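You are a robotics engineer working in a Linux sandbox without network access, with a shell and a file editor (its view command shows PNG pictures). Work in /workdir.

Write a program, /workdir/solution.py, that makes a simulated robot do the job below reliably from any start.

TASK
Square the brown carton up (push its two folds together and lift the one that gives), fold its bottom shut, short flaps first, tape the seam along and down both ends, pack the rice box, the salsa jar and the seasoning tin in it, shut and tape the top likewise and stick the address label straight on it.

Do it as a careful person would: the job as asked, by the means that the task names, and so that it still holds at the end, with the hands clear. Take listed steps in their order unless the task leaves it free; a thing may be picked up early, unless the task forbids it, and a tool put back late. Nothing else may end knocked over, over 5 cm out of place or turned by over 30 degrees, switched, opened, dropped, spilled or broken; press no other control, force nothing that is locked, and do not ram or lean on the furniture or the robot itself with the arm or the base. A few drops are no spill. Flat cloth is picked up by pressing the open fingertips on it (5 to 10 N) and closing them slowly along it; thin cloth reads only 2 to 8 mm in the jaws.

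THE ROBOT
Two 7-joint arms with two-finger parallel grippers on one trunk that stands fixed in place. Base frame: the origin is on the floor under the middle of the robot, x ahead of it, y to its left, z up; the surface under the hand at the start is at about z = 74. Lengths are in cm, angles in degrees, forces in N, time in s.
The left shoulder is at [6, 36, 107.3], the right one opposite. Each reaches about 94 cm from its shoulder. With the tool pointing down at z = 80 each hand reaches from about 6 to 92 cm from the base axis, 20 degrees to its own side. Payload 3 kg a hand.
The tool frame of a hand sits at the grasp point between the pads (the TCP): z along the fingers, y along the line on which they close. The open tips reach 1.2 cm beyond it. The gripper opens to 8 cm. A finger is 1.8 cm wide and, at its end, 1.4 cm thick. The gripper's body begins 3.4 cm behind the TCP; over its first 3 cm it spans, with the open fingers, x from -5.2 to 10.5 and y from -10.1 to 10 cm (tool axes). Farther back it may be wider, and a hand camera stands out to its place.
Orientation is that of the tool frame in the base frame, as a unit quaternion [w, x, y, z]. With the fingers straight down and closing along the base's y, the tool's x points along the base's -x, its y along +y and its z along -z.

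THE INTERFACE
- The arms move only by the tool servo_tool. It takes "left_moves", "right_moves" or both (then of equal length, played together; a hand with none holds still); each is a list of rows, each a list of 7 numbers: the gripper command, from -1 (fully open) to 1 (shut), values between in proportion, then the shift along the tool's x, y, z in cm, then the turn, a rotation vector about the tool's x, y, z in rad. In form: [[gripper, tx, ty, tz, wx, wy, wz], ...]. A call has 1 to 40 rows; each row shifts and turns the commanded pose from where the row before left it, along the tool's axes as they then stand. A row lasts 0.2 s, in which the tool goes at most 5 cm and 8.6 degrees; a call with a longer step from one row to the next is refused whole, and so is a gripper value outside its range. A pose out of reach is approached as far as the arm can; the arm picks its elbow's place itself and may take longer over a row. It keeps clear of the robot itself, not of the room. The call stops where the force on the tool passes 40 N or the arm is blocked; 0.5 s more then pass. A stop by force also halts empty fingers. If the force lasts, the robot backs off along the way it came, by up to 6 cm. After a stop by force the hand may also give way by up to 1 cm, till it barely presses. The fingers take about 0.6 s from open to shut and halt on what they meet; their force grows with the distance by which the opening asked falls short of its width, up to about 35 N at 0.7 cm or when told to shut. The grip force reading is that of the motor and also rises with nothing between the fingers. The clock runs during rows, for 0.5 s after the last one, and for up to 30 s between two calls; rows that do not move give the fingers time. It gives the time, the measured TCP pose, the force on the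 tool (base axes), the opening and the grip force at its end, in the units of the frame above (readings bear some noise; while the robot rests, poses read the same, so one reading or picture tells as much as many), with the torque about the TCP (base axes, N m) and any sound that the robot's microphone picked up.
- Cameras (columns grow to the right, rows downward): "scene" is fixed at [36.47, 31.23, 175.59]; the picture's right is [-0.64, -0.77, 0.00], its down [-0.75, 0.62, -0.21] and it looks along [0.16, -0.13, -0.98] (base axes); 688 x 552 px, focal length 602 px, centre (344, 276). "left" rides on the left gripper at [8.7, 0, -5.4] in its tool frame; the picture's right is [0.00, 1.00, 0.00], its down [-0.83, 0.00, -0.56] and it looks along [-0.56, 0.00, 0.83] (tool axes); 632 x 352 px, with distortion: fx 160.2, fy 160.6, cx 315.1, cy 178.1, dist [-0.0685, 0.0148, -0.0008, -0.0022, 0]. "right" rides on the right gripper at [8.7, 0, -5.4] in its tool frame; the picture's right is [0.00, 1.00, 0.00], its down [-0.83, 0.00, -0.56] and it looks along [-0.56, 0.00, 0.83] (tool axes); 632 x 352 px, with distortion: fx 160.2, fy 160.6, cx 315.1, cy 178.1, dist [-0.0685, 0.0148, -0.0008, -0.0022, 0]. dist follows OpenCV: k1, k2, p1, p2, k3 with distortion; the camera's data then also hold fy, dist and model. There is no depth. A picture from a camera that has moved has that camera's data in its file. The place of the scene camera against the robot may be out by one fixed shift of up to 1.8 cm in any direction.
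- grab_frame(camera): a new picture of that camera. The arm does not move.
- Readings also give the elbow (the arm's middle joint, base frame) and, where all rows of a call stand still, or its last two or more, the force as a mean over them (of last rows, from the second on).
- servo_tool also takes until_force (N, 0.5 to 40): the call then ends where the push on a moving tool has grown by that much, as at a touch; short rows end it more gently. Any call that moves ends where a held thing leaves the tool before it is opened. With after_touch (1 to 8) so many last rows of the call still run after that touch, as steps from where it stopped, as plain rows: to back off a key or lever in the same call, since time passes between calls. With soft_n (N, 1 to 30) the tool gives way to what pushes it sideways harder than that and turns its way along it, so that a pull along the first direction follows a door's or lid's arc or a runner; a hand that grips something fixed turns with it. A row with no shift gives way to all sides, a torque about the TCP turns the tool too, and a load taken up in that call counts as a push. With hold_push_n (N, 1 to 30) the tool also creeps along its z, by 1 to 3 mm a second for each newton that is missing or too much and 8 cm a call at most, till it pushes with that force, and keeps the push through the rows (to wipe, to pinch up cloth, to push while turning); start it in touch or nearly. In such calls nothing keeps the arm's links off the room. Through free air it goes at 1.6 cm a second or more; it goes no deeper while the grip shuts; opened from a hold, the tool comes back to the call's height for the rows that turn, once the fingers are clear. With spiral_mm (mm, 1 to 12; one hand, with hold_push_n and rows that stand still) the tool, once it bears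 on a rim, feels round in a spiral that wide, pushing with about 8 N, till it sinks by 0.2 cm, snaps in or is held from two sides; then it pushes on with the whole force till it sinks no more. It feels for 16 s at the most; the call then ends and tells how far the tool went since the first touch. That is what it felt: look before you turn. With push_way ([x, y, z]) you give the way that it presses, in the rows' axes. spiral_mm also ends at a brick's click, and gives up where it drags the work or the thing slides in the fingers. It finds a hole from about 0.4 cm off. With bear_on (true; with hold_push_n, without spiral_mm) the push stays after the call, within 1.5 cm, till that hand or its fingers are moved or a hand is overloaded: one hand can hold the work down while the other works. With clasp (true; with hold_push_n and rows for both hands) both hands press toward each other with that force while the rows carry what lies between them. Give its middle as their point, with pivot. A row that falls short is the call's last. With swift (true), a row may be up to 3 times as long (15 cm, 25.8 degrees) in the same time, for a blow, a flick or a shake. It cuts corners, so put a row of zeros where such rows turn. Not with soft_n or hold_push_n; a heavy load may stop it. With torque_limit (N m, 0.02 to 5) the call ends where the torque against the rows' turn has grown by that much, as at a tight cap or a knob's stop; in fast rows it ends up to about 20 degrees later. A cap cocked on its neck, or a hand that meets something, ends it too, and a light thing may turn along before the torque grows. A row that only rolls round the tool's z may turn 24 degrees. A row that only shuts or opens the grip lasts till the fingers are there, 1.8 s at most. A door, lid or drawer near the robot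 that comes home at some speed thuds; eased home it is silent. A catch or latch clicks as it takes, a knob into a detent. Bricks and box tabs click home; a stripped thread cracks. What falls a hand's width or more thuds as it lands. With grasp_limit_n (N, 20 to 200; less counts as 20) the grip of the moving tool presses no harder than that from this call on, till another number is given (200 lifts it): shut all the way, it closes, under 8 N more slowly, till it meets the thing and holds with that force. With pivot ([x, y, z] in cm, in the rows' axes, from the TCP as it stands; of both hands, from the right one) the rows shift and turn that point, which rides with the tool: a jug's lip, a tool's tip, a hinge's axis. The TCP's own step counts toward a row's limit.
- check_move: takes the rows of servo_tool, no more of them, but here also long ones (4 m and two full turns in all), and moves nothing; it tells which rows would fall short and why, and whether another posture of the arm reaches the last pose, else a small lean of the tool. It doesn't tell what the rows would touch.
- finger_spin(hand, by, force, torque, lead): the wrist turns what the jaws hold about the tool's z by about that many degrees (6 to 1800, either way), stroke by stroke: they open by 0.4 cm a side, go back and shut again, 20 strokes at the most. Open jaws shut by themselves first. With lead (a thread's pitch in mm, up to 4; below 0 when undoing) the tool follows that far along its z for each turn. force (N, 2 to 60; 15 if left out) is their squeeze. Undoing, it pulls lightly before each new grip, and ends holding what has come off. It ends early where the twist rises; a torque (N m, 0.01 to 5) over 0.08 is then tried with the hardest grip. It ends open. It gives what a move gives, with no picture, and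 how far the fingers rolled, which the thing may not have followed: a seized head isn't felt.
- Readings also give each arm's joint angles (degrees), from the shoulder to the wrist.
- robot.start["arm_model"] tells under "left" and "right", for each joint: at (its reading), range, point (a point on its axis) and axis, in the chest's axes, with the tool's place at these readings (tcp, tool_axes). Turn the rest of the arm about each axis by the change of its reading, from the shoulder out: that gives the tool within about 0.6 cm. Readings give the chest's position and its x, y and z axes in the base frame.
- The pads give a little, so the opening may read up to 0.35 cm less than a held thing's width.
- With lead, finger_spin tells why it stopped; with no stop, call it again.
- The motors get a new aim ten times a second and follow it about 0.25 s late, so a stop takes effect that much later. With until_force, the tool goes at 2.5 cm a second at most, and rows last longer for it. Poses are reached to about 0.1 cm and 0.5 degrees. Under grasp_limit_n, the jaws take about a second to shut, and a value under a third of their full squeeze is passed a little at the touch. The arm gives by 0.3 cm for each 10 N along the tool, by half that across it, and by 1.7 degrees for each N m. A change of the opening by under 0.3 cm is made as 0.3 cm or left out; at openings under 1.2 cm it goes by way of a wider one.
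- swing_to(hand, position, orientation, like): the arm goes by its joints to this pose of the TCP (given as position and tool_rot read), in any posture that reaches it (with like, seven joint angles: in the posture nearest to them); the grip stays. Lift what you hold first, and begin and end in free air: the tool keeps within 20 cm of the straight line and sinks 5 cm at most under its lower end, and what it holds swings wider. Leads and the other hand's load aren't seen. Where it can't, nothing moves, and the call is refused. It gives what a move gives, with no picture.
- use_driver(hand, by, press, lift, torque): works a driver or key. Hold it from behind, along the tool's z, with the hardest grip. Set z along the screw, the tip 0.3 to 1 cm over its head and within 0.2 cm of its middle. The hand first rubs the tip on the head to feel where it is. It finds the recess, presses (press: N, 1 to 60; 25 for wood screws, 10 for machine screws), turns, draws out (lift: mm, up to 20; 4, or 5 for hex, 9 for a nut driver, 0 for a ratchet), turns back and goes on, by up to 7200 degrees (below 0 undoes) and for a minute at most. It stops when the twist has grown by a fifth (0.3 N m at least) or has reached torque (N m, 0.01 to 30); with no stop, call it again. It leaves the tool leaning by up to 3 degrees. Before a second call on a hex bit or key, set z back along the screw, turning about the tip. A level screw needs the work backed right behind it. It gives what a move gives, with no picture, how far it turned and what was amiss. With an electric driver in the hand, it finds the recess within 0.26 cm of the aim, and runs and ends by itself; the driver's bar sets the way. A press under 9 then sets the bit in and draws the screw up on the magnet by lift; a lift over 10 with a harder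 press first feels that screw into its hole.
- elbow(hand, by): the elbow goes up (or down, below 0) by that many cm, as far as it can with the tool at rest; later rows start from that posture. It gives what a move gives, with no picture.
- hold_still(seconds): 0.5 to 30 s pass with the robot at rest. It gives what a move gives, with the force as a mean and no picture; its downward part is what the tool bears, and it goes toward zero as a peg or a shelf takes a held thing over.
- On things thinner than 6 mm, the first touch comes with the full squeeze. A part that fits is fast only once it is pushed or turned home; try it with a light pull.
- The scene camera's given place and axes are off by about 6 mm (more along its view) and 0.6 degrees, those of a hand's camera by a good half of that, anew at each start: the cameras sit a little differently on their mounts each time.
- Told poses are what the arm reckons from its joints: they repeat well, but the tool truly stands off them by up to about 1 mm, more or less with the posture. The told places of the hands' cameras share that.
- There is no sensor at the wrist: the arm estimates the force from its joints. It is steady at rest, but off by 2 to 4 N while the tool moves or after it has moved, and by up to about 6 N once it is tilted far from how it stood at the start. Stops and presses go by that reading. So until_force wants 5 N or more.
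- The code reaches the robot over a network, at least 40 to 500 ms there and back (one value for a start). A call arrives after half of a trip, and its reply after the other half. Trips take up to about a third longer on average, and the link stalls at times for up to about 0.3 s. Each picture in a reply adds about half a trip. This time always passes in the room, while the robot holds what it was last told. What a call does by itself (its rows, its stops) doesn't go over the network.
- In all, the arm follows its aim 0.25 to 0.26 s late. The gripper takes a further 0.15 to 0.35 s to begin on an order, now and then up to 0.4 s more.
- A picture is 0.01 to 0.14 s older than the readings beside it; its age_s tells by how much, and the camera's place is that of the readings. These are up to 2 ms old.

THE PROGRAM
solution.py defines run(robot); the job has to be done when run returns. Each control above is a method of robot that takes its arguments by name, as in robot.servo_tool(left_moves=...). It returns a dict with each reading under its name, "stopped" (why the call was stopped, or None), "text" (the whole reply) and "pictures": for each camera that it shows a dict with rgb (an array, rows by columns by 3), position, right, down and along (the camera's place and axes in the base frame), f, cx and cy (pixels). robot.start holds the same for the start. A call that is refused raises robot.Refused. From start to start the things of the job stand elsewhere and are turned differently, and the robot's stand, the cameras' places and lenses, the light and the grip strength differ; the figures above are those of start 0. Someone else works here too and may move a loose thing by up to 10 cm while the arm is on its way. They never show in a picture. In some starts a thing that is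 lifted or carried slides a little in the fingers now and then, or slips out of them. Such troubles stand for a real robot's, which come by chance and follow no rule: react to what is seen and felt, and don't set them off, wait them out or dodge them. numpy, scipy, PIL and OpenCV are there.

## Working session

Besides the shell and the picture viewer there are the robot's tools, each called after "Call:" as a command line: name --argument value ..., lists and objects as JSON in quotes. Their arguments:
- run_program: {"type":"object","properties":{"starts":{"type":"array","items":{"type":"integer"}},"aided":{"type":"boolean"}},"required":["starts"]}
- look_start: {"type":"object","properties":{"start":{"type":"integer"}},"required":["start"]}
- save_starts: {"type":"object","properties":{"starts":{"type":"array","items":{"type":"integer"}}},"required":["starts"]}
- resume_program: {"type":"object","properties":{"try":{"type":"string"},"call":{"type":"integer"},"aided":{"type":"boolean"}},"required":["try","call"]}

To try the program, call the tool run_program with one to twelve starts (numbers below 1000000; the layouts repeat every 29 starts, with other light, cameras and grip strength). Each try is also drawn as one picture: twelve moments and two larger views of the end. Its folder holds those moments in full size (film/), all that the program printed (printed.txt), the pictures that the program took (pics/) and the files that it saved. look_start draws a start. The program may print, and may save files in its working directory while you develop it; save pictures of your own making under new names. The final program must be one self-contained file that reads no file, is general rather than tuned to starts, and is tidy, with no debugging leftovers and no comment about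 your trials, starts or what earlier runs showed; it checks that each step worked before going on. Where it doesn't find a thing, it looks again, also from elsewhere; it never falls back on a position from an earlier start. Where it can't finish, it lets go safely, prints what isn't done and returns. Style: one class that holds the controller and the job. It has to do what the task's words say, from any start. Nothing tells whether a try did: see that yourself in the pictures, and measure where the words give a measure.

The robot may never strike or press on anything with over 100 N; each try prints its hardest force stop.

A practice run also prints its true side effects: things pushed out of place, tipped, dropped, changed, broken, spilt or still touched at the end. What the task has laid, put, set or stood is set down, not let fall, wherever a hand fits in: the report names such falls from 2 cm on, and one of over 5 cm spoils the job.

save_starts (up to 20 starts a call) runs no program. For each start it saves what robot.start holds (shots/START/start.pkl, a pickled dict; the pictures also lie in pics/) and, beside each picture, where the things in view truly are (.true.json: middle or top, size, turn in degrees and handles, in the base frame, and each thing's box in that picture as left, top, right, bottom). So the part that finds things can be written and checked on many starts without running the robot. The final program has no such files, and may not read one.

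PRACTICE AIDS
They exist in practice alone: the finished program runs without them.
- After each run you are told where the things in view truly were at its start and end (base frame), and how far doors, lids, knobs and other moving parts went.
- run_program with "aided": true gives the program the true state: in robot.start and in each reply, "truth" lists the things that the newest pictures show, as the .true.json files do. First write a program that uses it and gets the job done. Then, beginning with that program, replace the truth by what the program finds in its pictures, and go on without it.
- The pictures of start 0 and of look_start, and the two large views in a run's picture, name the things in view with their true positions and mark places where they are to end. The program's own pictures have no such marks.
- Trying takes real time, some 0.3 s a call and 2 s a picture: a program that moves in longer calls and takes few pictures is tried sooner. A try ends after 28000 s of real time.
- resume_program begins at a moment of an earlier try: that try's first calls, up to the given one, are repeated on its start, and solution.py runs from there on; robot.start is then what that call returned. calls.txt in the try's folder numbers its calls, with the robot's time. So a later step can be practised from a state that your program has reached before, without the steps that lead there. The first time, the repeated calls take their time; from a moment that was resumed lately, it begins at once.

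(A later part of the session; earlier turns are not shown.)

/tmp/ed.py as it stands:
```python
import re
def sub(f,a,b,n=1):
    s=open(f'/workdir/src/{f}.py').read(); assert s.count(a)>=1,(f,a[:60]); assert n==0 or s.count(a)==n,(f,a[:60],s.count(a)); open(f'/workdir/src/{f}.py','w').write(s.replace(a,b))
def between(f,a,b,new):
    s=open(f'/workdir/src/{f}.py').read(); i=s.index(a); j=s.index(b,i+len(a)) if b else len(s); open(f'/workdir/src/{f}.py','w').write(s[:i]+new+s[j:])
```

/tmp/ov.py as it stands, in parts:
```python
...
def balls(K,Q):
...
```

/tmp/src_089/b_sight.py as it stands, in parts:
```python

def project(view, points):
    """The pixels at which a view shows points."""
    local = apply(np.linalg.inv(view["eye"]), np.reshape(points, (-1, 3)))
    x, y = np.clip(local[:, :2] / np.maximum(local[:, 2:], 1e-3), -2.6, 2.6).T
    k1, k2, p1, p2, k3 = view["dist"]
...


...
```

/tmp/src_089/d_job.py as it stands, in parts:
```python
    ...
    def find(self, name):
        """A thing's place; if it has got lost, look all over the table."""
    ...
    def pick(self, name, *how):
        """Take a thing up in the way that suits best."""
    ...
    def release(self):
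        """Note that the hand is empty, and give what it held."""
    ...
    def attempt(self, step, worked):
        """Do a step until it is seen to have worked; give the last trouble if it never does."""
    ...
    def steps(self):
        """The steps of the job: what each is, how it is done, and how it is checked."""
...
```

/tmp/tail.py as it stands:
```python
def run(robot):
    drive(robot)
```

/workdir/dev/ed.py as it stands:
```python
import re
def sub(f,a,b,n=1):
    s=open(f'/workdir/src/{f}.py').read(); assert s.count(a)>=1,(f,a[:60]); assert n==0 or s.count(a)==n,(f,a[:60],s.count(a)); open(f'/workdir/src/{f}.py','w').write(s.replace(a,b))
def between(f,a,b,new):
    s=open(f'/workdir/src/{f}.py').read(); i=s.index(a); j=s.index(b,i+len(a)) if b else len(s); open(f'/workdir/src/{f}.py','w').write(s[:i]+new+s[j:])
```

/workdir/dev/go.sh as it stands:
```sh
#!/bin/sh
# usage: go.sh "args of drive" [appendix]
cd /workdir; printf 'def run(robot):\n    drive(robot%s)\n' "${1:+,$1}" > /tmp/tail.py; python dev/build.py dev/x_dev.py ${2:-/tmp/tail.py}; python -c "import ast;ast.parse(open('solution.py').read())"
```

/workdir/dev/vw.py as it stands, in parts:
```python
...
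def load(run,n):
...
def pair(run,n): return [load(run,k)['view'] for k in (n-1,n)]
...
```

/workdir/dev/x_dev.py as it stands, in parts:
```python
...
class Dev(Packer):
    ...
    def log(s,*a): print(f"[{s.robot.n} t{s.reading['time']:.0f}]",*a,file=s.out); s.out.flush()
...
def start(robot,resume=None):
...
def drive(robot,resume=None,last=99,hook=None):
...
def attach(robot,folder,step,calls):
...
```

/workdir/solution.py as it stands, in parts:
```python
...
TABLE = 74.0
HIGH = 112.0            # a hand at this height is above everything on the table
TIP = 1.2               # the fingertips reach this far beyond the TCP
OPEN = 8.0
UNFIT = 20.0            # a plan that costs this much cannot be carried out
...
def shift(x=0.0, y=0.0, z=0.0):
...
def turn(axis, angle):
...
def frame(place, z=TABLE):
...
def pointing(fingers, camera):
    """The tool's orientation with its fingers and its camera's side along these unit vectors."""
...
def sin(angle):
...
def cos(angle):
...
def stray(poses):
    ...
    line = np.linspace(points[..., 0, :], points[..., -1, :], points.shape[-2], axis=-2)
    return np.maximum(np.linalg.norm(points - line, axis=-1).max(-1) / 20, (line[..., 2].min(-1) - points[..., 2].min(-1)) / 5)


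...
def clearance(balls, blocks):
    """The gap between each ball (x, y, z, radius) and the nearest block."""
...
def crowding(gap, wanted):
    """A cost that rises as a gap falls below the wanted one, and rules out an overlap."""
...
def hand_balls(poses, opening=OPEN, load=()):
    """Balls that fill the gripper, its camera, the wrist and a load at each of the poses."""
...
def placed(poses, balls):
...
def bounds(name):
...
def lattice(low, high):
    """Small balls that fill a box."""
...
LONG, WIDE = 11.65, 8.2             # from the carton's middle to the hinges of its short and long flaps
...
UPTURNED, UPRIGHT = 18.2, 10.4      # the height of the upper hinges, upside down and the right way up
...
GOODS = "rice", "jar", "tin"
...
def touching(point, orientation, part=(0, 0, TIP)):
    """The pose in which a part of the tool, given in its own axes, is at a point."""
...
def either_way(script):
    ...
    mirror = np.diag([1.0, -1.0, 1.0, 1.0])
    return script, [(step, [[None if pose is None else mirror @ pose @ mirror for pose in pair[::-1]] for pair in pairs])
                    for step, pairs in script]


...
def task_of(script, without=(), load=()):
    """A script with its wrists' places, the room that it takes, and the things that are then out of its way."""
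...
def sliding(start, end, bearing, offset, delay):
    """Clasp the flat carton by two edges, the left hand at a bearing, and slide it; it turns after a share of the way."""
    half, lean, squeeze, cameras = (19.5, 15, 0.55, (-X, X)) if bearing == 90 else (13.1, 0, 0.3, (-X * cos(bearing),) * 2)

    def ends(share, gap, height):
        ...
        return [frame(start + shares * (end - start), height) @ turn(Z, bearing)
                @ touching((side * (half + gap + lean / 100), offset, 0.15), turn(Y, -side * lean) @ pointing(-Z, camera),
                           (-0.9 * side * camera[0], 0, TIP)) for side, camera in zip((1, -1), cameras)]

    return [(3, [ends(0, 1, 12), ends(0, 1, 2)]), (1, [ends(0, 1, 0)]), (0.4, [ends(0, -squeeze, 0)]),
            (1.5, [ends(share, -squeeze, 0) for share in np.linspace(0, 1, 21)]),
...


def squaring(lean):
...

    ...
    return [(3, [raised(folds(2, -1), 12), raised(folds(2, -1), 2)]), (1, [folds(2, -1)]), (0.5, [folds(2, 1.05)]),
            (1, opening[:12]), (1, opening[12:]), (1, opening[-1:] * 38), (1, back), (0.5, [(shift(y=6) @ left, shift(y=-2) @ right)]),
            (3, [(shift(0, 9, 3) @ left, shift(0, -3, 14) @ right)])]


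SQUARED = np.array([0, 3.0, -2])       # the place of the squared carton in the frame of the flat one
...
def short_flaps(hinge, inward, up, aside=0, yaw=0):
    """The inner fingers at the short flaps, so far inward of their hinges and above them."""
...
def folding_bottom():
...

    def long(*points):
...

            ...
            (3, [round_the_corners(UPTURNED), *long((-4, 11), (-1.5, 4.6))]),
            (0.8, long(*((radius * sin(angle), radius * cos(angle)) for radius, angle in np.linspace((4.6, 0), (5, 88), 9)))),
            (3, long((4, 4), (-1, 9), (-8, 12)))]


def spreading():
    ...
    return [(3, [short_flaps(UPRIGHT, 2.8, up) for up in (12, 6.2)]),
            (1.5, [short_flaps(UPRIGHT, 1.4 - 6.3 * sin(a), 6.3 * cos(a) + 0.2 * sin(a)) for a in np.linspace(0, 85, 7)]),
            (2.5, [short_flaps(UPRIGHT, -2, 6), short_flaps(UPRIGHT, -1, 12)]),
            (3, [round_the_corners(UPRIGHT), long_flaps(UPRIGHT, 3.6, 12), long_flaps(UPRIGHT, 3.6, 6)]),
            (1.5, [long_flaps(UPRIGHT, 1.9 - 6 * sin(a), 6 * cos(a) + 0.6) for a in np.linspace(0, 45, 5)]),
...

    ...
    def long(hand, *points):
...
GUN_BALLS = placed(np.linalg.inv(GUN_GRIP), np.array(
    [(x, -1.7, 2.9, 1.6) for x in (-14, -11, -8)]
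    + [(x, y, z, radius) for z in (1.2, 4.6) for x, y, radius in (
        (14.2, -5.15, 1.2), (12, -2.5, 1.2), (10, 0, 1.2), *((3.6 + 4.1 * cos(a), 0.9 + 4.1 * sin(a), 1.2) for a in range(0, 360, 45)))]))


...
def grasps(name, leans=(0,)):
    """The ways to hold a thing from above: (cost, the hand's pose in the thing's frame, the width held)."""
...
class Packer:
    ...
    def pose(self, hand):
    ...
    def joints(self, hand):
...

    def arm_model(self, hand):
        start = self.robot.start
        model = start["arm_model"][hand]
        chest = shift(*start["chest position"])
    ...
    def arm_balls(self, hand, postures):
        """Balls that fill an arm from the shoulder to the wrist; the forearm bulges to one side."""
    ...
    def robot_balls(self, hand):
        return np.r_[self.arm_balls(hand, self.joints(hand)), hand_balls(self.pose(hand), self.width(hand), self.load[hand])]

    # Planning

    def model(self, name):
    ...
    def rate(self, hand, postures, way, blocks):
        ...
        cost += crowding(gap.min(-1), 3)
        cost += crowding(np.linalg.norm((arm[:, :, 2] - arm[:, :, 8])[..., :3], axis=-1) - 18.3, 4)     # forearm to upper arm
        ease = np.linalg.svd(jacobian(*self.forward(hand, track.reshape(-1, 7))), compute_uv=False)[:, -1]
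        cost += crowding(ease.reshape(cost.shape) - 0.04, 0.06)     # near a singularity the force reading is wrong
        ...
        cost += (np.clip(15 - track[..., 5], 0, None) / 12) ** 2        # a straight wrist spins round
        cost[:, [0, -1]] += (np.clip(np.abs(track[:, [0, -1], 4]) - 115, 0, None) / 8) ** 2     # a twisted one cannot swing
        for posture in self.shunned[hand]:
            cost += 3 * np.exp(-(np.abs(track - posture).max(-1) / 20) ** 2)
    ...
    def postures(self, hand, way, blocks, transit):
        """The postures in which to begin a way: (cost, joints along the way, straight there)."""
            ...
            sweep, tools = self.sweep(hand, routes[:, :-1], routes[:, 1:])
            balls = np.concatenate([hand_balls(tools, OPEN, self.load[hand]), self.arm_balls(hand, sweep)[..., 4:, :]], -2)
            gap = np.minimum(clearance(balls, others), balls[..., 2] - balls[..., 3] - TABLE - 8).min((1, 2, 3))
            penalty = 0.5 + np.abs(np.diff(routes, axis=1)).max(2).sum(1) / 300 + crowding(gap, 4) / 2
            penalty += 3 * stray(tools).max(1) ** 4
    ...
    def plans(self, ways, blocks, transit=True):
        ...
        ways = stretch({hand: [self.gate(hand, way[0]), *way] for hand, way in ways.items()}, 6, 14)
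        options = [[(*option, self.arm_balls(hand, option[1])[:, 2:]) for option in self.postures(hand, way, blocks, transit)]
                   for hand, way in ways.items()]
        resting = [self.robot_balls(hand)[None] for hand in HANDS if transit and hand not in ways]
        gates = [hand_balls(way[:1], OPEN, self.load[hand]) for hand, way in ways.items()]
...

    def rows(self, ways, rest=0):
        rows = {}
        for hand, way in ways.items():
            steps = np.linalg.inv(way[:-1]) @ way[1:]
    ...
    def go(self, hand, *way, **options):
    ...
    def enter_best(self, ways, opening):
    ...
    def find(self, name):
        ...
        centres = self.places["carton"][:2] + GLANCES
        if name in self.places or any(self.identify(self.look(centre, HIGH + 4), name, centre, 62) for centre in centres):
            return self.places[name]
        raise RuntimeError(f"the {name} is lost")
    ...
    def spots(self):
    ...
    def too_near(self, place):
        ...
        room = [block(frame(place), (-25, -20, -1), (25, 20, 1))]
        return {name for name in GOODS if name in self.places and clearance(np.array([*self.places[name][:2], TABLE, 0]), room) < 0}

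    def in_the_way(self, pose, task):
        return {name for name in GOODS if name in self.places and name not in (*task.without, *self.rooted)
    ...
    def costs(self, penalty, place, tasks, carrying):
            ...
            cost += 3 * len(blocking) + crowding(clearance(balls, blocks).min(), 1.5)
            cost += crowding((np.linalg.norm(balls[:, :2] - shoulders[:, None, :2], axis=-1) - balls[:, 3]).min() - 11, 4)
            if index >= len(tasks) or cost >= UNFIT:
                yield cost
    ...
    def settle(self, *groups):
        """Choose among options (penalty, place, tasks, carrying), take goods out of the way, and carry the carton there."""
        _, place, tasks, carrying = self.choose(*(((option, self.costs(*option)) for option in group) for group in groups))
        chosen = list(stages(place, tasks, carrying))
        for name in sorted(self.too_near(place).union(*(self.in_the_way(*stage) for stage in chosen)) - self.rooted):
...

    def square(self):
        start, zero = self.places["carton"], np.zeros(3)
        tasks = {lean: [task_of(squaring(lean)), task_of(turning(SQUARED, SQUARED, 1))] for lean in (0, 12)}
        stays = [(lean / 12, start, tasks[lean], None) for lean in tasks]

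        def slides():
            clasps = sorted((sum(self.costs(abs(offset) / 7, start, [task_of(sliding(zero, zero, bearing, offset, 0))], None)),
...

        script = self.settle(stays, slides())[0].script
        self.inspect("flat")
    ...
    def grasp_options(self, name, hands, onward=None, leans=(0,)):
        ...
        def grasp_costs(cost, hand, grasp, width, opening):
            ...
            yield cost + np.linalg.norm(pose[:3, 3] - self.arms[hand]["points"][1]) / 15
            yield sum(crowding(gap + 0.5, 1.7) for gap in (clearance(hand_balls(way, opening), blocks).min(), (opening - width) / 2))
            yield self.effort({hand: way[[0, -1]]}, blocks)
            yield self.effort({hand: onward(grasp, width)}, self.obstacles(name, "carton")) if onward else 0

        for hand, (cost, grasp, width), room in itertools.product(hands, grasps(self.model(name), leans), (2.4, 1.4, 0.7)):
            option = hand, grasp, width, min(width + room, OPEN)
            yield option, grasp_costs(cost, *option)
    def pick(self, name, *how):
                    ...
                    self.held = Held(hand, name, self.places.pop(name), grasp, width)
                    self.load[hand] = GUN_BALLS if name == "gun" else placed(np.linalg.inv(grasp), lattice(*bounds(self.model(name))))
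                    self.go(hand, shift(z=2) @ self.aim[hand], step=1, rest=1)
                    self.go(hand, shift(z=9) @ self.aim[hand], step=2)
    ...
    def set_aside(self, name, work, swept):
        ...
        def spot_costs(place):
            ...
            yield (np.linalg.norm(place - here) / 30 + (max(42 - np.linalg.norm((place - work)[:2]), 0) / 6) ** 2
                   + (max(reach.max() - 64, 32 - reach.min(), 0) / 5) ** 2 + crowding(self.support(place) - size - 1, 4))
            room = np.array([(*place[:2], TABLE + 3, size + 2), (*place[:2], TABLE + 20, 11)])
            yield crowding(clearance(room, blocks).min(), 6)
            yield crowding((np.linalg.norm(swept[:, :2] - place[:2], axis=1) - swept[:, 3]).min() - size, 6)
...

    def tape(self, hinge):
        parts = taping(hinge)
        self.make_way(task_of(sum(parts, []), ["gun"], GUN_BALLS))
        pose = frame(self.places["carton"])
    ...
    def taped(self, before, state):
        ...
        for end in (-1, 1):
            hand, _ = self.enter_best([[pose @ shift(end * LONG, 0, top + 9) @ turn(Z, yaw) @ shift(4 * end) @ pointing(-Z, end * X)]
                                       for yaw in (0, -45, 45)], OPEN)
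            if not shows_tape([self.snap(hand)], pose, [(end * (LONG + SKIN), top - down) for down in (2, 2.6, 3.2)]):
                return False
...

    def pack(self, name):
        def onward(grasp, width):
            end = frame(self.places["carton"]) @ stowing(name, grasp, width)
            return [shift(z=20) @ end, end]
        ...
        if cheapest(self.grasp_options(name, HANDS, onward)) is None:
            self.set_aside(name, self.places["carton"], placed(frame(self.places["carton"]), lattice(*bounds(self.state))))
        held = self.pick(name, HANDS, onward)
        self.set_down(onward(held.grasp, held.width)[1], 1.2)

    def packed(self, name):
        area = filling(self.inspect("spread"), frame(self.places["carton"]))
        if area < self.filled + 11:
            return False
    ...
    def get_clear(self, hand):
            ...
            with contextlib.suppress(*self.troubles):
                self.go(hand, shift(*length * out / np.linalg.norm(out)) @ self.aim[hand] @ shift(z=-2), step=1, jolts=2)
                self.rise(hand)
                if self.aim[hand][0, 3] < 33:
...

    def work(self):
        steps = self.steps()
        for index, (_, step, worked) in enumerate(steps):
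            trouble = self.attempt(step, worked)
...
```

```bash
cd /workdir; cp -r src /tmp/src_093; cat > /tmp/e.py <<'E'
from ed import *
sub('a_head','''    return np.maximum(np.linalg.norm(points - line, axis=-1).max(-1) / 20, (line[..., 2].min(-1) - points[..., 2].min(-1)) / 5)
''','''    sunk = line[..., 2].min(-1) - points[..., 2].min(-1)
    return np.maximum(np.linalg.norm(points - line, axis=-1).max(-1) / 20, sunk / 5)
''')
sub('b_ways','''    return script, [(step, [[None if pose is None else mirror @ pose @ mirror for pose in pair[::-1]] for pair in pairs])
                    for step, pairs in script]
''','''    image = [(step, [[None if pose is None else mirror @ pose @ mirror for pose in pair[::-1]] for pair in pairs])
             for step, pairs in script]
    return script, image
''')
sub('b_ways','''    """Clasp the flat carton by two edges, the left hand at a bearing, and slide it; it turns after a share of the way."""
    half, lean, squeeze, cameras = (19.5, 15, 0.55, (-X, X)) if bearing == 90 else (13.1, 0, 0.3, (-X * cos(bearing),) * 2)
''','''    """Clasp the flat carton by two edges, the left hand at a bearing, and slide it; it turns after a delay."""
    half, lean, squeeze = (19.5, 15, 0.55) if bearing == 90 else (13.1, 0, 0.3)
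    cameras = (-X, X) if bearing == 90 else (-X * cos(bearing),) * 2
''')
sub('b_ways','''                @ touching((side * (half + gap + lean / 100), offset, 0.15), turn(Y, -side * lean) @ pointing(-Z, camera),
                           (-0.9 * side * camera[0], 0, TIP)) for side, camera in zip((1, -1), cameras)]
''','''                @ touching((side * (half + gap + lean / 100), offset, 0.15),
                           turn(Y, -side * lean) @ pointing(-Z, camera), (-0.9 * side * camera[0], 0, TIP))
                for side, camera in zip((1, -1), cameras)]
''')
sub('b_ways','''            (1, opening[:12]), (1, opening[12:]), (1, opening[-1:] * 38), (1, back), (0.5, [(shift(y=6) @ left, shift(y=-2) @ right)]),
            (3, [(shift(0, 9, 3) @ left, shift(0, -3, 14) @ right)])]
''','''            (1, opening[:12]), (1, opening[12:]), (1, opening[-1:] * 38), (1, back),
            (0.5, [(shift(y=6) @ left, shift(y=-2) @ right)]),
            (3, [(shift(0, 9, 3) @ left, shift(0, -3, 14) @ right)])]
''')
sub('b_ways','''            (0.8, long(*((radius * sin(angle), radius * cos(angle)) for radius, angle in np.linspace((4.6, 0), (5, 88), 9)))),
''','''            (0.8, long(*((radius * sin(angle), radius * cos(angle))
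                         for radius, angle in np.linspace((4.6, 0), (5, 88), 9)))),
''')
sub('b_ways','''            (1.5, [short_flaps(UPRIGHT, 1.4 - 6.3 * sin(a), 6.3 * cos(a) + 0.2 * sin(a)) for a in np.linspace(0, 85, 7)]),
''','''            (1.5, [short_flaps(UPRIGHT, 1.4 - 6.3 * sin(a), 6.3 * cos(a) + 0.2 * sin(a))
                   for a in np.linspace(0, 85, 7)]),
''')
sub('b_ways','''        (14.2, -5.15, 1.2), (12, -2.5, 1.2), (10, 0, 1.2), *((3.6 + 4.1 * cos(a), 0.9 + 4.1 * sin(a), 1.2) for a in range(0, 360, 45)))]))
''','''        (14.2, -5.15), (12, -2.5), (10, 0), *((3.6 + 4.1 * cos(a), 0.9 + 4.1 * sin(a)) for a in range(0, 360, 45)))]))
''')
sub('b_ways','[(x, y, z, radius) for z in (1.2, 4.6) for x, y, radius in (','[(x, y, z, 1.2) for z in (1.2, 4.6) for x, y in (')
sub('c_motion','''        return np.r_[self.arm_balls(hand, self.joints(hand)), hand_balls(self.pose(hand), self.width(hand), self.load[hand])]
''','''        return np.r_[self.arm_balls(hand, self.joints(hand)),
                     hand_balls(self.pose(hand), self.width(hand), self.load[hand])]
''')
sub('c_motion','''        cost += crowding(np.linalg.norm((arm[:, :, 2] - arm[:, :, 8])[..., :3], axis=-1) - 18.3, 4)     # forearm to upper arm
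''','''        cost += crowding(np.linalg.norm((arm[:, :, 2] - arm[:, :, 8])[..., :3], axis=-1) - 18.3, 4)     # folded up
''')
sub('c_motion','''        cost[:, [0, -1]] += (np.clip(np.abs(track[:, [0, -1], 4]) - 115, 0, None) / 8) ** 2     # a twisted one cannot swing
''','''        twist = np.abs(track[:, [0, -1], 4])
        cost[:, [0, -1]] += (np.clip(twist - 115, 0, None) / 8) ** 2        # a twisted one cannot swing
''')
sub('c_motion','''            balls = np.concatenate([hand_balls(tools, OPEN, self.load[hand]), self.arm_balls(hand, sweep)[..., 4:, :]], -2)
''','''            balls = np.concatenate([hand_balls(tools, OPEN, self.load[hand]),
                                    self.arm_balls(hand, sweep)[..., 4:, :]], -2)
''')
sub('c_motion','''        options = [[(*option, self.arm_balls(hand, option[1])[:, 2:]) for option in self.postures(hand, way, blocks, transit)]
                   for hand, way in ways.items()]
''','''        options = [[(*option, self.arm_balls(hand, option[1])[:, 2:])
                    for option in self.postures(hand, way, blocks, transit)] for hand, way in ways.items()]
''')
sub('d_job','''        if name in self.places or any(self.identify(self.look(centre, HIGH + 4), name, centre, 62) for centre in centres):
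''','''        if name in self.places or any(self.identify(self.look(spot, HIGH + 4), name, spot, 62) for spot in centres):
''')
sub('d_job','''        return {name for name in GOODS if name in self.places and clearance(np.array([*self.places[name][:2], TABLE, 0]), room) < 0}
''','''        return {name for name in GOODS if name in self.places
                and clearance(np.array([*self.places[name][:2], TABLE, 0]), room) < 0}
''')
sub('d_job','''            cost += crowding((np.linalg.norm(balls[:, :2] - shoulders[:, None, :2], axis=-1) - balls[:, 3]).min() - 11, 4)
''','''            from_shoulders = np.linalg.norm(balls[:, :2] - shoulders[:, None, :2], axis=-1) - balls[:, 3]
            cost += crowding(from_shoulders.min() - 11, 4)
''')
sub('d_job','''        """Choose among options (penalty, place, tasks, carrying), take goods out of the way, and carry the carton there."""
        _, place, tasks, carrying = self.choose(*(((option, self.costs(*option)) for option in group) for group in groups))
''','''        """Choose among options (penalty, place, tasks, carrying), clear the place, and carry the carton there."""
        rated = (((option, self.costs(*option)) for option in group) for group in groups)
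        _, place, tasks, carrying = self.choose(*rated)
''')
between('d_job','''        def slides():''','''        script = self.settle(stays''','''        def clasp_cost(bearing, offset):
            return sum(self.costs(abs(offset) / 7, start, [task_of(sliding(zero, zero, bearing, offset, 0))], None))

        def slides():
            clasps = sorted((clasp_cost(*clasp), *clasp) for clasp in itertools.product((0, 90, 180), (0, -7, 7)))
            for (end, cost), (extra, *clasp), delay in itertools.product(self.spots(), clasps[:4], (0, 0.5)):
                if extra < UNFIT and (delay == 0 or abs(end[2] - start[2]) > 30):
                    carrying = partial(carrying_task, sliding, "flat", start, end, *clasp, delay)
                    yield cost + extra / 4, end, tasks[12], carrying

''')
sub('d_job','''            yield sum(crowding(gap + 0.5, 1.7) for gap in (clearance(hand_balls(way, opening), blocks).min(), (opening - width) / 2))
''','''            gaps = clearance(hand_balls(way, opening), blocks).min(), (opening - width) / 2
            yield sum(crowding(gap + 0.5, 1.7) for gap in gaps)
''')
sub('d_job','''        for hand, (cost, grasp, width), room in itertools.product(hands, grasps(self.model(name), leans), (2.4, 1.4, 0.7)):
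''','''        holds = grasps(self.model(name), leans)
        for hand, (cost, grasp, width), room in itertools.product(hands, holds, (2.4, 1.4, 0.7)):
''')
sub('d_job','''                    self.load[hand] = GUN_BALLS if name == "gun" else placed(np.linalg.inv(grasp), lattice(*bounds(self.model(name))))
''','''                    body = placed(np.linalg.inv(grasp), lattice(*bounds(self.model(name))))
                    self.load[hand] = GUN_BALLS if name == "gun" else body
''')
sub('d_job','''                   + (max(reach.max() - 64, 32 - reach.min(), 0) / 5) ** 2 + crowding(self.support(place) - size - 1, 4))
''','''                   + (max(reach.max() - 64, 32 - reach.min(), 0) / 5) ** 2
                   + crowding(self.support(place) - size - 1, 4))
''')
sub('d_job','''            hand, _ = self.enter_best([[pose @ shift(end * LONG, 0, top + 9) @ turn(Z, yaw) @ shift(4 * end) @ pointing(-Z, end * X)]
                                       for yaw in (0, -45, 45)], OPEN)
''','''            above = pose @ shift(end * LONG, 0, top + 9)
            hand, _ = self.enter_best([[above @ turn(Z, yaw) @ shift(4 * end) @ pointing(-Z, end * X)]
                                       for yaw in (0, -45, 45)], OPEN)
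''')
sub('d_job','''            self.set_aside(name, self.places["carton"], placed(frame(self.places["carton"]), lattice(*bounds(self.state))))
''','''            work = self.places["carton"]
            self.set_aside(name, work, placed(frame(work), lattice(*bounds(self.state))))
''')
sub('d_job','''                self.go(hand, shift(*length * out / np.linalg.norm(out)) @ self.aim[hand] @ shift(z=-2), step=1, jolts=2)
''','''                outward = shift(*length * out / np.linalg.norm(out))
                self.go(hand, outward @ self.aim[hand] @ shift(z=-2), step=1, jolts=2)
''')
sub('b_sight','''


def project(''','''

def project(''') if open('/workdir/src/b_sight.py').read().startswith('\n\n\n') else None
E
dev/py /tmp/e.py; python dev/build.py; awk 'length>120{print FILENAME":"FNR": "length}' src/*.py | tr '\n' ' '
cat > dev/lint.py <<'E'
import ast,re,collections
s=open('/workdir/solution.py').read(); t=ast.parse(s)
names=collections.Counter(re.findall(r'\w+',s))
for n in ast.walk(t):
    if isinstance(n,(ast.FunctionDef,)) and names[n.name]<2 and not n.name.startswith('__'): print('unused def',n.name)
for n in t.body:
    if isinstance(n,ast.Assign):
        for x in ast.walk(n.targets[0]):
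            if isinstance(x,ast.Name) and names[x.id]<2: print('unused const',x.id)
    if isinstance(n,(ast.Import,ast.ImportFrom)):
        for a in n.names:
            if names[(a.asname or a.name)]<2: print('unused import',a.name)
for f in ast.walk(t):
    if isinstance(f,ast.FunctionDef):
        st={x.id for x in ast.walk(f) if isinstance(x,ast.Name) and isinstance(x.ctx,ast.Store)}|{a.arg for a in f.args.args}
        ld={x.id for x in ast.walk(f) if isinstance(x,ast.Name) and isinstance(x.ctx,ast.Load)}
        u=st-ld-{'_','self'}
        if u: print('unused local',f.name,u)
print('blank runs',[s[:m.start()].count('\n') for m in re.finditer(r'\n{4,}',s)],'one blank before def',[s[:m.start()].count('\n') for m in re.finditer(r'[^\n]\n\n?(def|class) ',s)])
print('no docstring',[n.name for n in ast.walk(t) if isinstance(n,ast.FunctionDef) and not ast.get_docstring(n) and n.end_lineno-n.lineno>5])
E
python dev/lint.py
```

```text
unused def run
blank runs [163] one blank before def [590, 883]
no docstring ['folds', '__init__', 'arm_model', 'rows', 'square', 'tape', 'pack', 'packed', 'work', 'grasp_costs', 'spot_costs']
```

```bash
cd /workdir; cat > dev/build.py <<'E'
import sys,glob
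s=''
for f in sorted(glob.glob('/workdir/src/*.py')):
    t=open(f).read().strip('\n'); s+=('' if not s else '\n\n' if t.startswith('    ') else '\n\n\n')+t
for a in sys.argv[1:]: s+='\n\n\n'+open(a).read()
open('/workdir/solution.py','w').write(s.rstrip('\n')+'\n')
E
cat > /tmp/e.py <<'E'
from ed import *
sub('c_motion','''    def arm_model(self, hand):
''','''    def arm_model(self, hand):
        """An arm's joints and tool in the base frame."""
''')
sub('c_motion','''    def rows(self, ways, rest=0):
''','''    def rows(self, ways, rest=0):
        """The robot's rows for filled ways, and so many more in which the hands stand still."""
''')
sub('d_job','''    def square(self):
''','''    def square(self):
        """Square the flat carton up, after sliding it to a better place if need be."""
''')
sub('d_job','''    def tape(self, hinge):
''','''    def tape(self, hinge):
        """Tape the seam at the height of the upper hinges, feeling for each face, and put the gun back."""
''')
sub('d_job','''    def pack(self, name):
''','''    def pack(self, name):
        """Set one of the goods into its slot, after moving it to where a hand can take it if need be."""
''')
sub('d_job','''    def packed(self, name):
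''','''    def packed(self, name):
        """Whether the carton is seen to be fuller than before."""
''')
sub('d_job','''    def work(self):
''','''    def work(self):
        """Do the steps in their order, and say what is left if one fails."""
''')
E
dev/py /tmp/e.py; python dev/build.py; python dev/lint.py; grep -h -B4 -A12 "held thing left" runs/093_start85/log.txt | sed 's/  */ /g' | cut -c1-170 | head -24; cat dev/x_topple.py
```

```text
unused def run
blank runs [] one blank before def [589]
no docstring ['folds', '__init__', 'grasp_costs', 'spot_costs']
[363 t701] mv r [ 77.9 -26.6 76.5] F[0.8 3.1 1.8] w4.56
[364 t703] mv r [ 77.9 -26.6 76.5] F[1.5 3.7 1.7] w2.2
[365 t704] mv r [ 77.8 -26.7 78.4] F[ 0.8 0.6 -3.4] w2.19
[371 t716] swing left [-44. -67. 71. 140. 56. 45. 8.] off 1.0
[372 t718] >> heard: thud stopped (right hand): the held thing left the tool; the commanded pose is now the measured one
[372 t718] TROUBLE RuntimeError('stopped (right hand): the held thing left the tool; the commanded pose is now the measured one') ['tape', 'enter', 'swing', 'swing']
 l [ 50.3 11 112 ] F[ 0.3 -0.4 -1.9] q[-44 -67 71 140 56 45 8.] | r [ 66.2 -14.3 109.8] F[ 1.3 0.4 -0.1] q[-40 36 72 92 -20 76 40.] gap 14.8 14 40
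[374 t721] holding gun False 0.0 grip 24.8
[375 t724] swing left [-49. -7. 56. 108. 7. 86. 8.] off 2.0
[376 t726] swing right [-92. 6. 117. 107. -1. 86. 22.] off 6.0
[380 t727] IDENT gun ('gun', array([ 64.7, -13.3, -22.1])) [0.71] ([64.6, -13.0, 76.9], -22.0, 0)
[384 t732] see top folded [59.2 6.5 11.7] 0.79 moved [-0.1 0. 0. ] [57.8, 15.0, 79.2] yaw 10.0 tilt 90 baB90 baT52 baW92 frB90 frT42 leB90 leT89 leW88 riB90 riT89 riW88
[384 t732] merits top taped=0.76 top folded=0.79
[384 t732] tape? [-10.5 10.6] False
[384 t732] NOT DONE
[384 t732] chose [0, array([59.2, 6.5, 11.7]), None] 0s
[384 t732] chose ['right', array([-1. , 0. , -0.3, -4. , -1.7, 2.6]), 2.2, 4.6] 0s
[387 t740] swing right [-31. 0. 56. 114. -13. 57. 54.] off 27.0

def topple(s):
    for name,at,push in (('rice',(52,66),1),('jar',(44,40),0),('tin',(36,58),1)):
        h=s.pick(name,['left']).hand
        p=shift(*at,TABLE+(11.5 if push else 11))@(turn(X,-75)@pointing(-Z,X) if push else turn(X,-68)@pointing(-Z,-Y))
        s.enter({h:[p]},[]); s.go(h,p,rest=2)
        s.grip(8,h); s.held=None; s.load[h]=(); s.go(h,s.aim[h]@shift(z=-4)); s.find(name)
def run(robot):
    drive(robot,('079_start30',9),12,topple)
```

```bash
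cd /workdir; cat > dev/x_topple.py <<'E'

def topple(s):
    rng=np.random.default_rng(int(abs(s.mounts['left']).sum()*1e4)); 
    for name,h,at in (('rice','left',(43,45)),('jar','right',(45,-33))):
        s.pick(name,[h]); yaw=rng.uniform(-40,40)
        p=shift(*at,TABLE+(11.5 if name=='rice' else 8))@turn(Z,yaw)@(turn(X,-75)@pointing(-Z,X) if name=='rice' else turn(Y,-68)@pointing(-Z,X))
        s.enter({h:[p]},[]); s.go(h,p,rest=2); s.log('TOPPLE',name,yaw)
        s.grip(8,h); s.release(); s.go(h,s.aim[h]@shift(z=-4)); s.find(name)
def run(robot):
    s=drive(robot,None,8); topple(s)
    for i,(name,step,worked) in list(enumerate(s.steps()))[9:13]:
        s.step=i; s.log('STEP',i,name); t=s.attempt(step,worked); print(i,t)
    print(*s.issues[:8],sep=' | ')
E
dev/go.sh "" dev/x_topple.py
```

```text
(no output)
```

Call:
run_program --starts '[115,144,173,202]' --aided true

```text
start 115: the program crashed; ended at 480 s after 257 calls; force stops 0; side effects: parcel salsa is still touched; parcel rice was dropped, not set down; rice box was let fall 5 cm into its place; picture: runs/094_start115/film.png
truly, at the start (base frame, cm): rice box middle [50.7, 58.5, 77.6], turned -49.0 degrees; brown carton inside top [47.0, 24.0, 82.3], turned -90.0 degrees; salsa jar middle [41.0, -9.8, 77.5], turned -90.0 degrees; seasoning tin middle [65.2, 42.9, 77.7], turned -22.0 degrees; address label middle [62.0, 53.0, 81.5], turned -90.0 degrees; brown carton back bottom flap middle [42.4, 8.0, 75.1], turned to 0.0 degrees (shut 90.0, open 0.0); brown carton back wall middle [51.5, 8.0, 75.1], turned to 178.0 degrees (shut 90.0, open 0.0); label feeder middle [64.6, 53.0, 77.7], turned -90.0 degrees; brown carton left bottom flap middle [42.7, 27.5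, 74.8], turned to 0.0 degrees (shut 90.0, open 0.0); brown carton left wall middle [51.5, 27.5, 74.8], turned to 2.0 degrees (shut 90.0, open 0.0); brown carton front bottom flap middle [42.4, 24.0, 74.2], turned to 0.0 degrees (shut 90.0, open 0.0); brown carton back top flap middle [60.6, 8.0, 75.1], turned to 0.0 degrees (shut 90.0, open 0.0); brown carton left top flap middle [60.2, 27.5, 74.8], turned to 0.0 degrees (shut 90.0, open 0.0); red tape gun middle [55.4, -18.1, 76.9], turned 10.0 degrees; brown carton front top flap middle [60.6, 24.0, 74.2], turned to 0.0 degrees (shut 90.0, open 0.0)
truly, at the end (base frame, cm): brown carton middle [54.6, 19.8, 79.2], turned 6.0 degrees; rice box middle [47.0, 40.6, 77.6], turned 27.0 degrees; brown carton inside top [55.5, 11.7, 74.8], turned 6.0 degrees; salsa jar middle [36.0, -42.2, 111.6], turned -91.0 degrees; seasoning tin middle [65.2, 42.9, 77.7], turned -22.0 degrees; address label middle [62.0, 53.0, 81.5], turned -90.0 degrees; brown carton front top flap middle [54.5, 21.1, 88.2], turned to -18.6 degrees (shut 90.0, open 0.0); brown carton left top flap middle [41.5, 10.1, 87.0], turned to -41.5 degrees (shut 90.0, open 0.0)
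truly, parts that move: brown carton back bottom flap turns from 90 (shut) to 0 (open) degrees: 0 at the start, 0 to 90.3 on the way, 90 at the end; brown carton back wall turns from 90 (shut) to 0 (open) degrees: 178 at the start, 45 to 178 on the way, 92.3 at the end; brown carton left bottom flap turns from 90 (shut) to 0 (open) degrees: 0 at the start, 0 to 160.7 on the way, 89.9 at the end; brown carton left wall turns from 90 (shut) to 0 (open) degrees: 2 at the start, 2 to 135 on the way, 87.7 at the end; brown carton front bottom flap turns from 90 (shut) to 0 (open) degrees: 0 at the start, 0 to 90.3 on the way, 90.2 at the end; brown carton back top flap turns from 90 (shut) to 0 (open) degrees: 0 at the start, -42.6 to 12.5 on the way, -18.6 at the end; brown carton left top flap turns from 90 (shut) to 0 (open) degrees: 0 at the start, -83.6 to 0.1 on the way, -41.5 at the end; brown carton front top flap turns from 90 (shut) to 0 (open) degrees: 0 at the start, -42.6 to 11.3 on the way, -18.6 at the end
Traceback (most recent call last):
  File "solution.py", line 1979, in run
    s=drive(robot,None,8); topple(s)
                           ~~~~~~^^^
  File "solution.py", line 1976, in topple
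    s.enter({h:[p]},[]); s.go(h,p,rest=2); s.log('TOPPLE',name,yaw)
    ~~~~~~~^^^^^^^^^^^^
  File "solution.py", line 1209, in enter
    self.enter(ways, blocks, detour=False)
    ~~~~~~~~~~^^^^^^^^^^^^^^^^^^^^^^^^^^^^
  File "solution.py", line 1206, in enter
    raise RuntimeError(refusal)
RuntimeError: it is out of reach

start 144: the program ran to its end; ended at 670 s after 378 calls; force stops 0; side effects: salsa jar was let fall 3 cm into its place; picture: runs/094_start144/film.png
truly, at the start (base frame, cm): rice box middle [50.7, 58.5, 77.6], turned -49.0 degrees; brown carton inside top [47.0, 24.0, 82.3], turned -90.0 degrees; salsa jar middle [41.0, -9.8, 77.5], turned -90.0 degrees; seasoning tin middle [65.2, 42.9, 77.7], turned -22.0 degrees; address label middle [62.0, 53.0, 81.5], turned -90.0 degrees; brown carton back top flap middle [60.6, 8.0, 75.1], turned to 0.0 degrees (shut 90.0, open 0.0); brown carton back wall middle [51.5, 8.0, 75.1], turned to 178.0 degrees (shut 90.0, open 0.0); red tape gun middle [55.4, -18.1, 76.9], turned 10.0 degrees; brown carton back bottom flap middle [42.4, 8.0, 75.1], turned to 0.0 degrees (shut 90.0, open 0.0); brown carton front top flap middle [60.6, 24.0, 74.2], turned to 0.0 degrees (shut 90.0, open 0.0); brown carton left top flap middle [60.2, 27.5, 74.8], turned to 0.0 degrees (shut 90.0, open 0.0); brown carton left wall middle [51.5, 27.5, 74.8], turned to 2.0 degrees (shut 90.0, open 0.0); brown carton front bottom flap middle [42.4, 24.0, 74.2], turned to 0.0 degrees (shut 90.0, open 0.0); leaflet middle [92.9, 16.0, 87.3], turned -90.0 degrees; brown carton left bottom flap middle [42.8, 27.5, 74.8], turned to 0.0 degrees (shut 90.0, open 0.0); label feeder middle [64.6, 53.0,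 77.7], turned -90.0 degrees
truly, at the end (base frame, cm): brown carton middle [53.6, 19.0, 79.2], turned 12.0 degrees; rice box middle [59.7, 13.2, 78.3], turned -77.0 degrees; brown carton inside top [55.3, 11.0, 74.8], turned 12.0 degrees; salsa jar middle [52.4, 6.4, 77.4], turned -166.0 degrees; address label middle [62.0, 53.0, 81.5], turned -90.0 degrees; brown carton front top flap middle [54.2, 16.3, 87.3], turned to 43.0 degrees (shut 90.0, open 0.0); brown carton back top flap middle [56.9, 6.2, 86.9], turned to 50.5 degrees (shut 90.0, open 0.0); brown carton left top flap middle [48.1, 9.7, 84.0], turned to 88.6 degrees (shut 90.0, open 0.0); brown carton right top flap middle [63.1, 12.5, 84.0], turned to 88.7 degrees (shut 90.0, open 0.0); brown carton back wall middle [57.5, 3.1, 79.2], turned to 92.3 degrees (shut 90.0, open 0.0); red tape gun middle [55.6, -17.9, 76.9], turned 11.0 degrees; brown carton left wall middle [44.1, 8.7, 79.2], turned to 87.7 degrees (shut 90.0, open 0.0); brown carton front bottom flap middle [54.4, 15.0, 74.2], turned to 90.0 degrees (shut 90.0, open 0.0); brown carton back bottom flap middle [56.7, 7.1, 74.2], turned to 90.0 degrees (shut 90.0, open 0.0); label feeder middle [64.6, 53.0, 77.7], turned -90.0 degrees
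truly, parts that move: brown carton back top flap turns from 90 (shut) to 0 (open) degrees: 0 at the start, -42.2 to 89 on the way, 50.5 at the end; brown carton back wall turns from 90 (shut) to 0 (open) degrees: 178 at the start, 45 to 178 on the way, 92.3 at the end; brown carton back bottom flap turns from 90 (shut) to 0 (open) degrees: 0 at the start, 0 to 90.3 on the way, 90 at the end; brown carton front top flap turns from 90 (shut) to 0 (open) degrees: 0 at the start, -43.2 to 87.5 on the way, 43 at the end; brown carton left top flap turns from 90 (shut) to 0 (open) degrees: 0 at the start, -82.8 to 92.8 on the way, 88.6 at the end; brown carton left wall turns from 90 (shut) to 0 (open) degrees: 2 at the start, 2 to 135 on the way, 87.7 at the end; brown carton front bottom flap turns from 90 (shut) to 0 (open) degrees: 0 at the start, 0 to 90.3 on the way, 90 at the end; brown carton left bottom flap turns from 90 (shut) to 0 (open) degrees: 0 at the start, 0 to 161.3 on the way, 89.7 at the end
9 None
10 None
11 None
12 None

start 173: the program crashed; ended at 471 s after 249 calls; force stops 0; side effects: parcel salsa is still touched; rice box was let fall 5 cm into its place; picture: runs/094_start173/film.png
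truly, at the start (base frame, cm): rice box middle [50.7, 58.5, 77.6], turned -49.0 degrees; brown carton inside top [47.0, 24.0, 82.3], turned -90.0 degrees; salsa jar middle [41.0, -9.8, 77.5], turned -90.0 degrees; seasoning tin middle [65.2, 42.9, 77.7], turned -22.0 degrees; address label middle [62.0, 53.0, 81.5], turned -90.0 degrees; brown carton back bottom flap middle [42.4, 8.0, 75.1], turned to 0.0 degrees (shut 90.0, open 0.0); brown carton back wall middle [51.5, 8.0, 75.1], turned to 178.0 degrees (shut 90.0, open 0.0); brown carton back top flap middle [60.6, 8.0, 75.1], turned to 0.0 degrees (shut 90.0, open 0.0); brown carton front bottom flap middle [42.4, 24.0, 74.2], turned to 0.0 degrees (shut 90.0, open 0.0); brown carton left bottom flap middle [42.7, 27.5, 74.8], turned to 0.0 degrees (shut 90.0, open 0.0); red tape gun middle [55.4, -18.1, 76.9], turned 10.0 degrees; brown carton left wall middle [51.5, 27.5, 74.8], turned to 2.0 degrees (shut 90.0, open 0.0); brown carton front top flap middle [60.6, 24.0, 74.2], turned to 0.0 degrees (shut 90.0, open 0.0); brown carton left top flap middle [60.2, 27.5, 74.8], turned to 0.0 degrees (shut 90.0, open 0.0)
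truly, at the end (base frame, cm): brown carton middle [54.6, 19.6, 79.2], turned 7.0 degrees; rice box middle [44.7, 40.8, 77.6], turned 7.0 degrees; brown carton inside top [55.5, 11.5, 74.8], turned 7.0 degrees; salsa jar middle [35.9, -42.0, 112.1], turned -90.0 degrees; seasoning tin middle [65.2, 42.9, 77.7], turned -22.0 degrees; address label middle [62.0, 53.0, 81.5], turned -90.0 degrees; brown carton front top flap middle [54.4, 20.9, 88.2], turned to -18.8 degrees (shut 90.0, open 0.0); brown carton left top flap middle [41.5, 9.7, 87.0], turned to -41.5 degrees (shut 90.0, open 0.0)
truly, parts that move: brown carton back bottom flap turns from 90 (shut) to 0 (open) degrees: 0 at the start, 0 to 90.3 on the way, 90 at the end; brown carton back wall turns from 90 (shut) to 0 (open) degrees: 178 at the start, 45 to 178 on the way, 92.3 at the end; brown carton back top flap turns from 90 (shut) to 0 (open) degrees: 0 at the start, -42.4 to 11.7 on the way, -18.6 at the end; brown carton front bottom flap turns from 90 (shut) to 0 (open) degrees: 0 at the start, 0 to 90.3 on the way, 90.2 at the end; brown carton left bottom flap turns from 90 (shut) to 0 (open) degrees: 0 at the start, 0 to 160.8 on the way, 89.9 at the end; brown carton left wall turns from 90 (shut) to 0 (open) degrees: 2 at the start, 2 to 135 on the way, 87.7 at the end; brown carton front top flap turns from 90 (shut) to 0 (open) degrees: 0 at the start, -43.1 to 12.7 on the way, -18.8 at the end; brown carton left top flap turns from 90 (shut) to 0 (open) degrees: 0 at the start, -83.5 to 0.2 on the way, -41.5 at the end
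Traceback (most recent call last):
  File "solution.py", line 1979, in run
    s=drive(robot,None,8); topple(s)
                           ~~~~~~^^^
  File "solution.py", line 1976, in topple
    s.enter({h:[p]},[]); s.go(h,p,rest=2); s.log('TOPPLE',name,yaw)
    ~~~~~~~^^^^^^^^^^^^
  File "solution.py", line 1209, in enter
    self.enter(ways, blocks, detour=False)
    ~~~~~~~~~~^^^^^^^^^^^^^^^^^^^^^^^^^^^^
  File "solution.py", line 1206, in enter
    raise RuntimeError(refusal)
RuntimeError: it is out of reach

start 202: the program crashed; ended at 460 s after 230 calls; force stops 0; side effects: none; picture: runs/094_start202/film.png
truly, at the start (base frame, cm): rice box middle [50.7, 58.5, 77.6], turned -49.0 degrees; brown carton inside top [47.0, 24.0, 82.3], turned -90.0 degrees; salsa jar middle [41.0, -9.8, 77.5], turned -90.0 degrees; seasoning tin middle [65.2, 42.9, 77.7], turned -22.0 degrees; address label middle [62.0, 53.0, 81.5], turned -90.0 degrees; brown carton back wall middle [51.5, 8.0, 75.1], turned to 178.0 degrees (shut 90.0, open 0.0); brown carton back bottom flap middle [42.4, 8.0, 75.1], turned to 0.0 degrees (shut 90.0, open 0.0); brown carton back top flap middle [60.6, 8.0, 75.1], turned to 0.0 degrees (shut 90.0, open 0.0); brown carton front bottom flap middle [42.4, 24.0, 74.2], turned to 0.0 degrees (shut 90.0, open 0.0); brown carton left wall middle [51.5, 27.5, 74.8], turned to 2.0 degrees (shut 90.0, open 0.0); brown carton left bottom flap middle [42.8, 27.5, 74.8], turned to 0.0 degrees (shut 90.0, open 0.0); brown carton front top flap middle [60.6, 24.0, 74.2], turned to 0.0 degrees (shut 90.0, open 0.0); red tape gun middle [55.4, -18.1, 76.9], turned 10.0 degrees; brown carton left top flap middle [60.2, 27.5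, 74.8], turned to 0.0 degrees (shut 90.0, open 0.0); label feeder middle [64.6, 53.0, 77.7], turned -90.0 degrees
truly, at the end (base frame, cm): brown carton middle [54.9, 20.0, 79.2], turned 6.0 degrees; rice box middle [50.2, 53.0, 76.0], turned -19.0 degrees; brown carton inside top [55.8, 11.9, 74.8], turned 6.0 degrees; salsa jar middle [41.0, -9.8, 77.5], turned -90.0 degrees; seasoning tin middle [65.2, 42.9, 77.7], turned -22.0 degrees; address label middle [62.0, 53.0, 81.5], turned -90.0 degrees; label feeder middle [64.6, 53.0, 77.7], turned -90.0 degrees; brown carton front top flap middle [54.7, 21.3, 88.2], turned to -18.9 degrees (shut 90.0, open 0.0)
truly, parts that move: brown carton back wall turns from 90 (shut) to 0 (open) degrees: 178 at the start, 45 to 178 on the way, 90.5 at the end; brown carton back bottom flap turns from 90 (shut) to 0 (open) degrees: 0 at the start, 0 to 90.3 on the way, 90 at the end; brown carton back top flap turns from 90 (shut) to 0 (open) degrees: 0 at the start, -43.2 to 12.3 on the way, -19 at the end; brown carton front bottom flap turns from 90 (shut) to 0 (open) degrees: 0 at the start, 0 to 90.3 on the way, 90.2 at the end; brown carton left wall turns from 90 (shut) to 0 (open) degrees: 2 at the start, 2 to 135 on the way, 89.5 at the end; brown carton left bottom flap turns from 90 (shut) to 0 (open) degrees: 0 at the start, 0 to 162.8 on the way, 89.9 at the end; brown carton front top flap turns from 90 (shut) to 0 (open) degrees: 0 at the start, -43.4 to 10.9 on the way, -18.9 at the end; brown carton left top flap turns from 90 (shut) to 0 (open) degrees: 0 at the start, -83.7 to 0.1 on the way, -41.6 at the end
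Traceback (most recent call last):
  File "solution.py", line 1979, in run
    s=drive(robot,None,8); topple(s)
                           ~~~~~~^^^
  File "solution.py", line 1976, in topple
    s.enter({h:[p]},[]); s.go(h,p,rest=2); s.log('TOPPLE',name,yaw)
    ~~~~~~~^^^^^^^^^^^^
  File "solution.py", line 1197, in enter
    self.swing(hand, gates[hand], track[0])
    ~~~~~~~~~~^^^^^^^^^^^^^^^^^^^^^^^^^^^^^
  File "solution.py", line 1915, in swing
    try: super().swing(h,*a)
         ~~~~~~~~~~~~~^^^^^^
  File "solution.py", line 1237, in swing
    raise RuntimeError(reply["stopped"])
RuntimeError: stopped (left hand): the held thing left the tool; the commanded pose is now the measured one
```

```bash
cd /workdir; tail -3 runs/094_start202/calls.txt | cut -c1-200; W=170 dev/lg 094_start144 10 11 | head -20
cat > dev/x_topple2.py <<'E'

def run(robot):
    s=attach(robot,'094_start202',9,230); s.out=open('log.txt','w'); s.opening['left']=OPEN; s.places.pop('rice')
    for i,(name,step,worked) in list(enumerate(s.steps()))[9:13]:
        s.step=i; s.log('STEP',i,name); t=s.attempt(step,worked); print(i,t)
    print(*s.issues[:8],sep=' | ')
E
dev/go.sh "" dev/x_topple2.py
```

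```text
228 455.4 s servo_tool
229 457.2 s servo_tool
230 459.8 s swing_to
[283 t518] STEP 10 pack the jar
[283 t518] chose ['right', ([-1. , 0. , 0. , -0.6, 0. , 3.2]), (5.4), (7.800000000000001)] 0s
[286 t524] swing left [32. -57. -31. 146. -25. 86. 16.] off 2.0
[292 t533] swing right [-102. 59. 125. 136. -44. 88. -157.] off 2.0
[295 t536] mv r [45.9 -32.9 86.6] F[-1.4 -0.8 0.1] w7.96
[296 t536] see jar [45.4 -32.5 -154.1] 0.43 moved [0.1 0.7 5.5] err [-0.53, 0.14] -0.1
[297 t538] mv r [45.9 -32.2 81.6] F[-1.1 0.2 0.] w7.96
[298 t538] see jar [45.5 -32.4 -154.4] 0.45 moved [0.1 0. -0.3] err [-0.38, 0.17] -0.4
[299 t540] mv r [45.9 -32.2 77.2] F[-1.7 -0.1 0.7] w7.96
[300 t542] mv r [45.9 -32.2 77.2] F[-2.2 0.3 0.9] w5.33
[301 t544] mv r [45.9 -32.2 79.2] F[-1.3 -0.7 -2.5] w5.33
[304 t551] refused right [-76. 15. 107. 113. -5. 94. -25.] [-60. -30. 88. 105. 32. 86. 103.] 2 it found no way there; nothing moved
[304 t551] refused right [-76. 15. 107. 113. -5. 94. -25.] [-61. -38. 85. 104. 39. 90. 98.] 2 it found no way there; nothing moved
[304 t551] refused right [-76. 15. 107. 113. -5. 94. -25.] [-61. -38. 85. 104. 40. 90. 98.] 2 it found no way there; nothing moved
[304 t551] refused right [-76. 15. 107. 113. -5. 94. -25.] [-64. -50. 79. 103. 50. 98. 92.] 2 it found no way there; nothing moved
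[304 t551] refused right [-76. 15. 107. 113. -5. 94. -25.] [-64. -52. 79. 103. 51. 99. 91.] 2 it found no way there; nothing moved
[304 t551] refused right [-76. 15. 107. 113. -5. 94. -25.] [120. 25. -90. 106. 28. 83. 106.] 2 it found no way there; nothing moved
[308 t561] swing right [115. 54. -102. 103. 52. 100. 90.] off 2.0
[311 t563] holding jar True 5.33 grip 32.3
[312 t565] mv r [52.4 7.8 83.8] F[-2.1 -0.1 -2.1] w5.33
```

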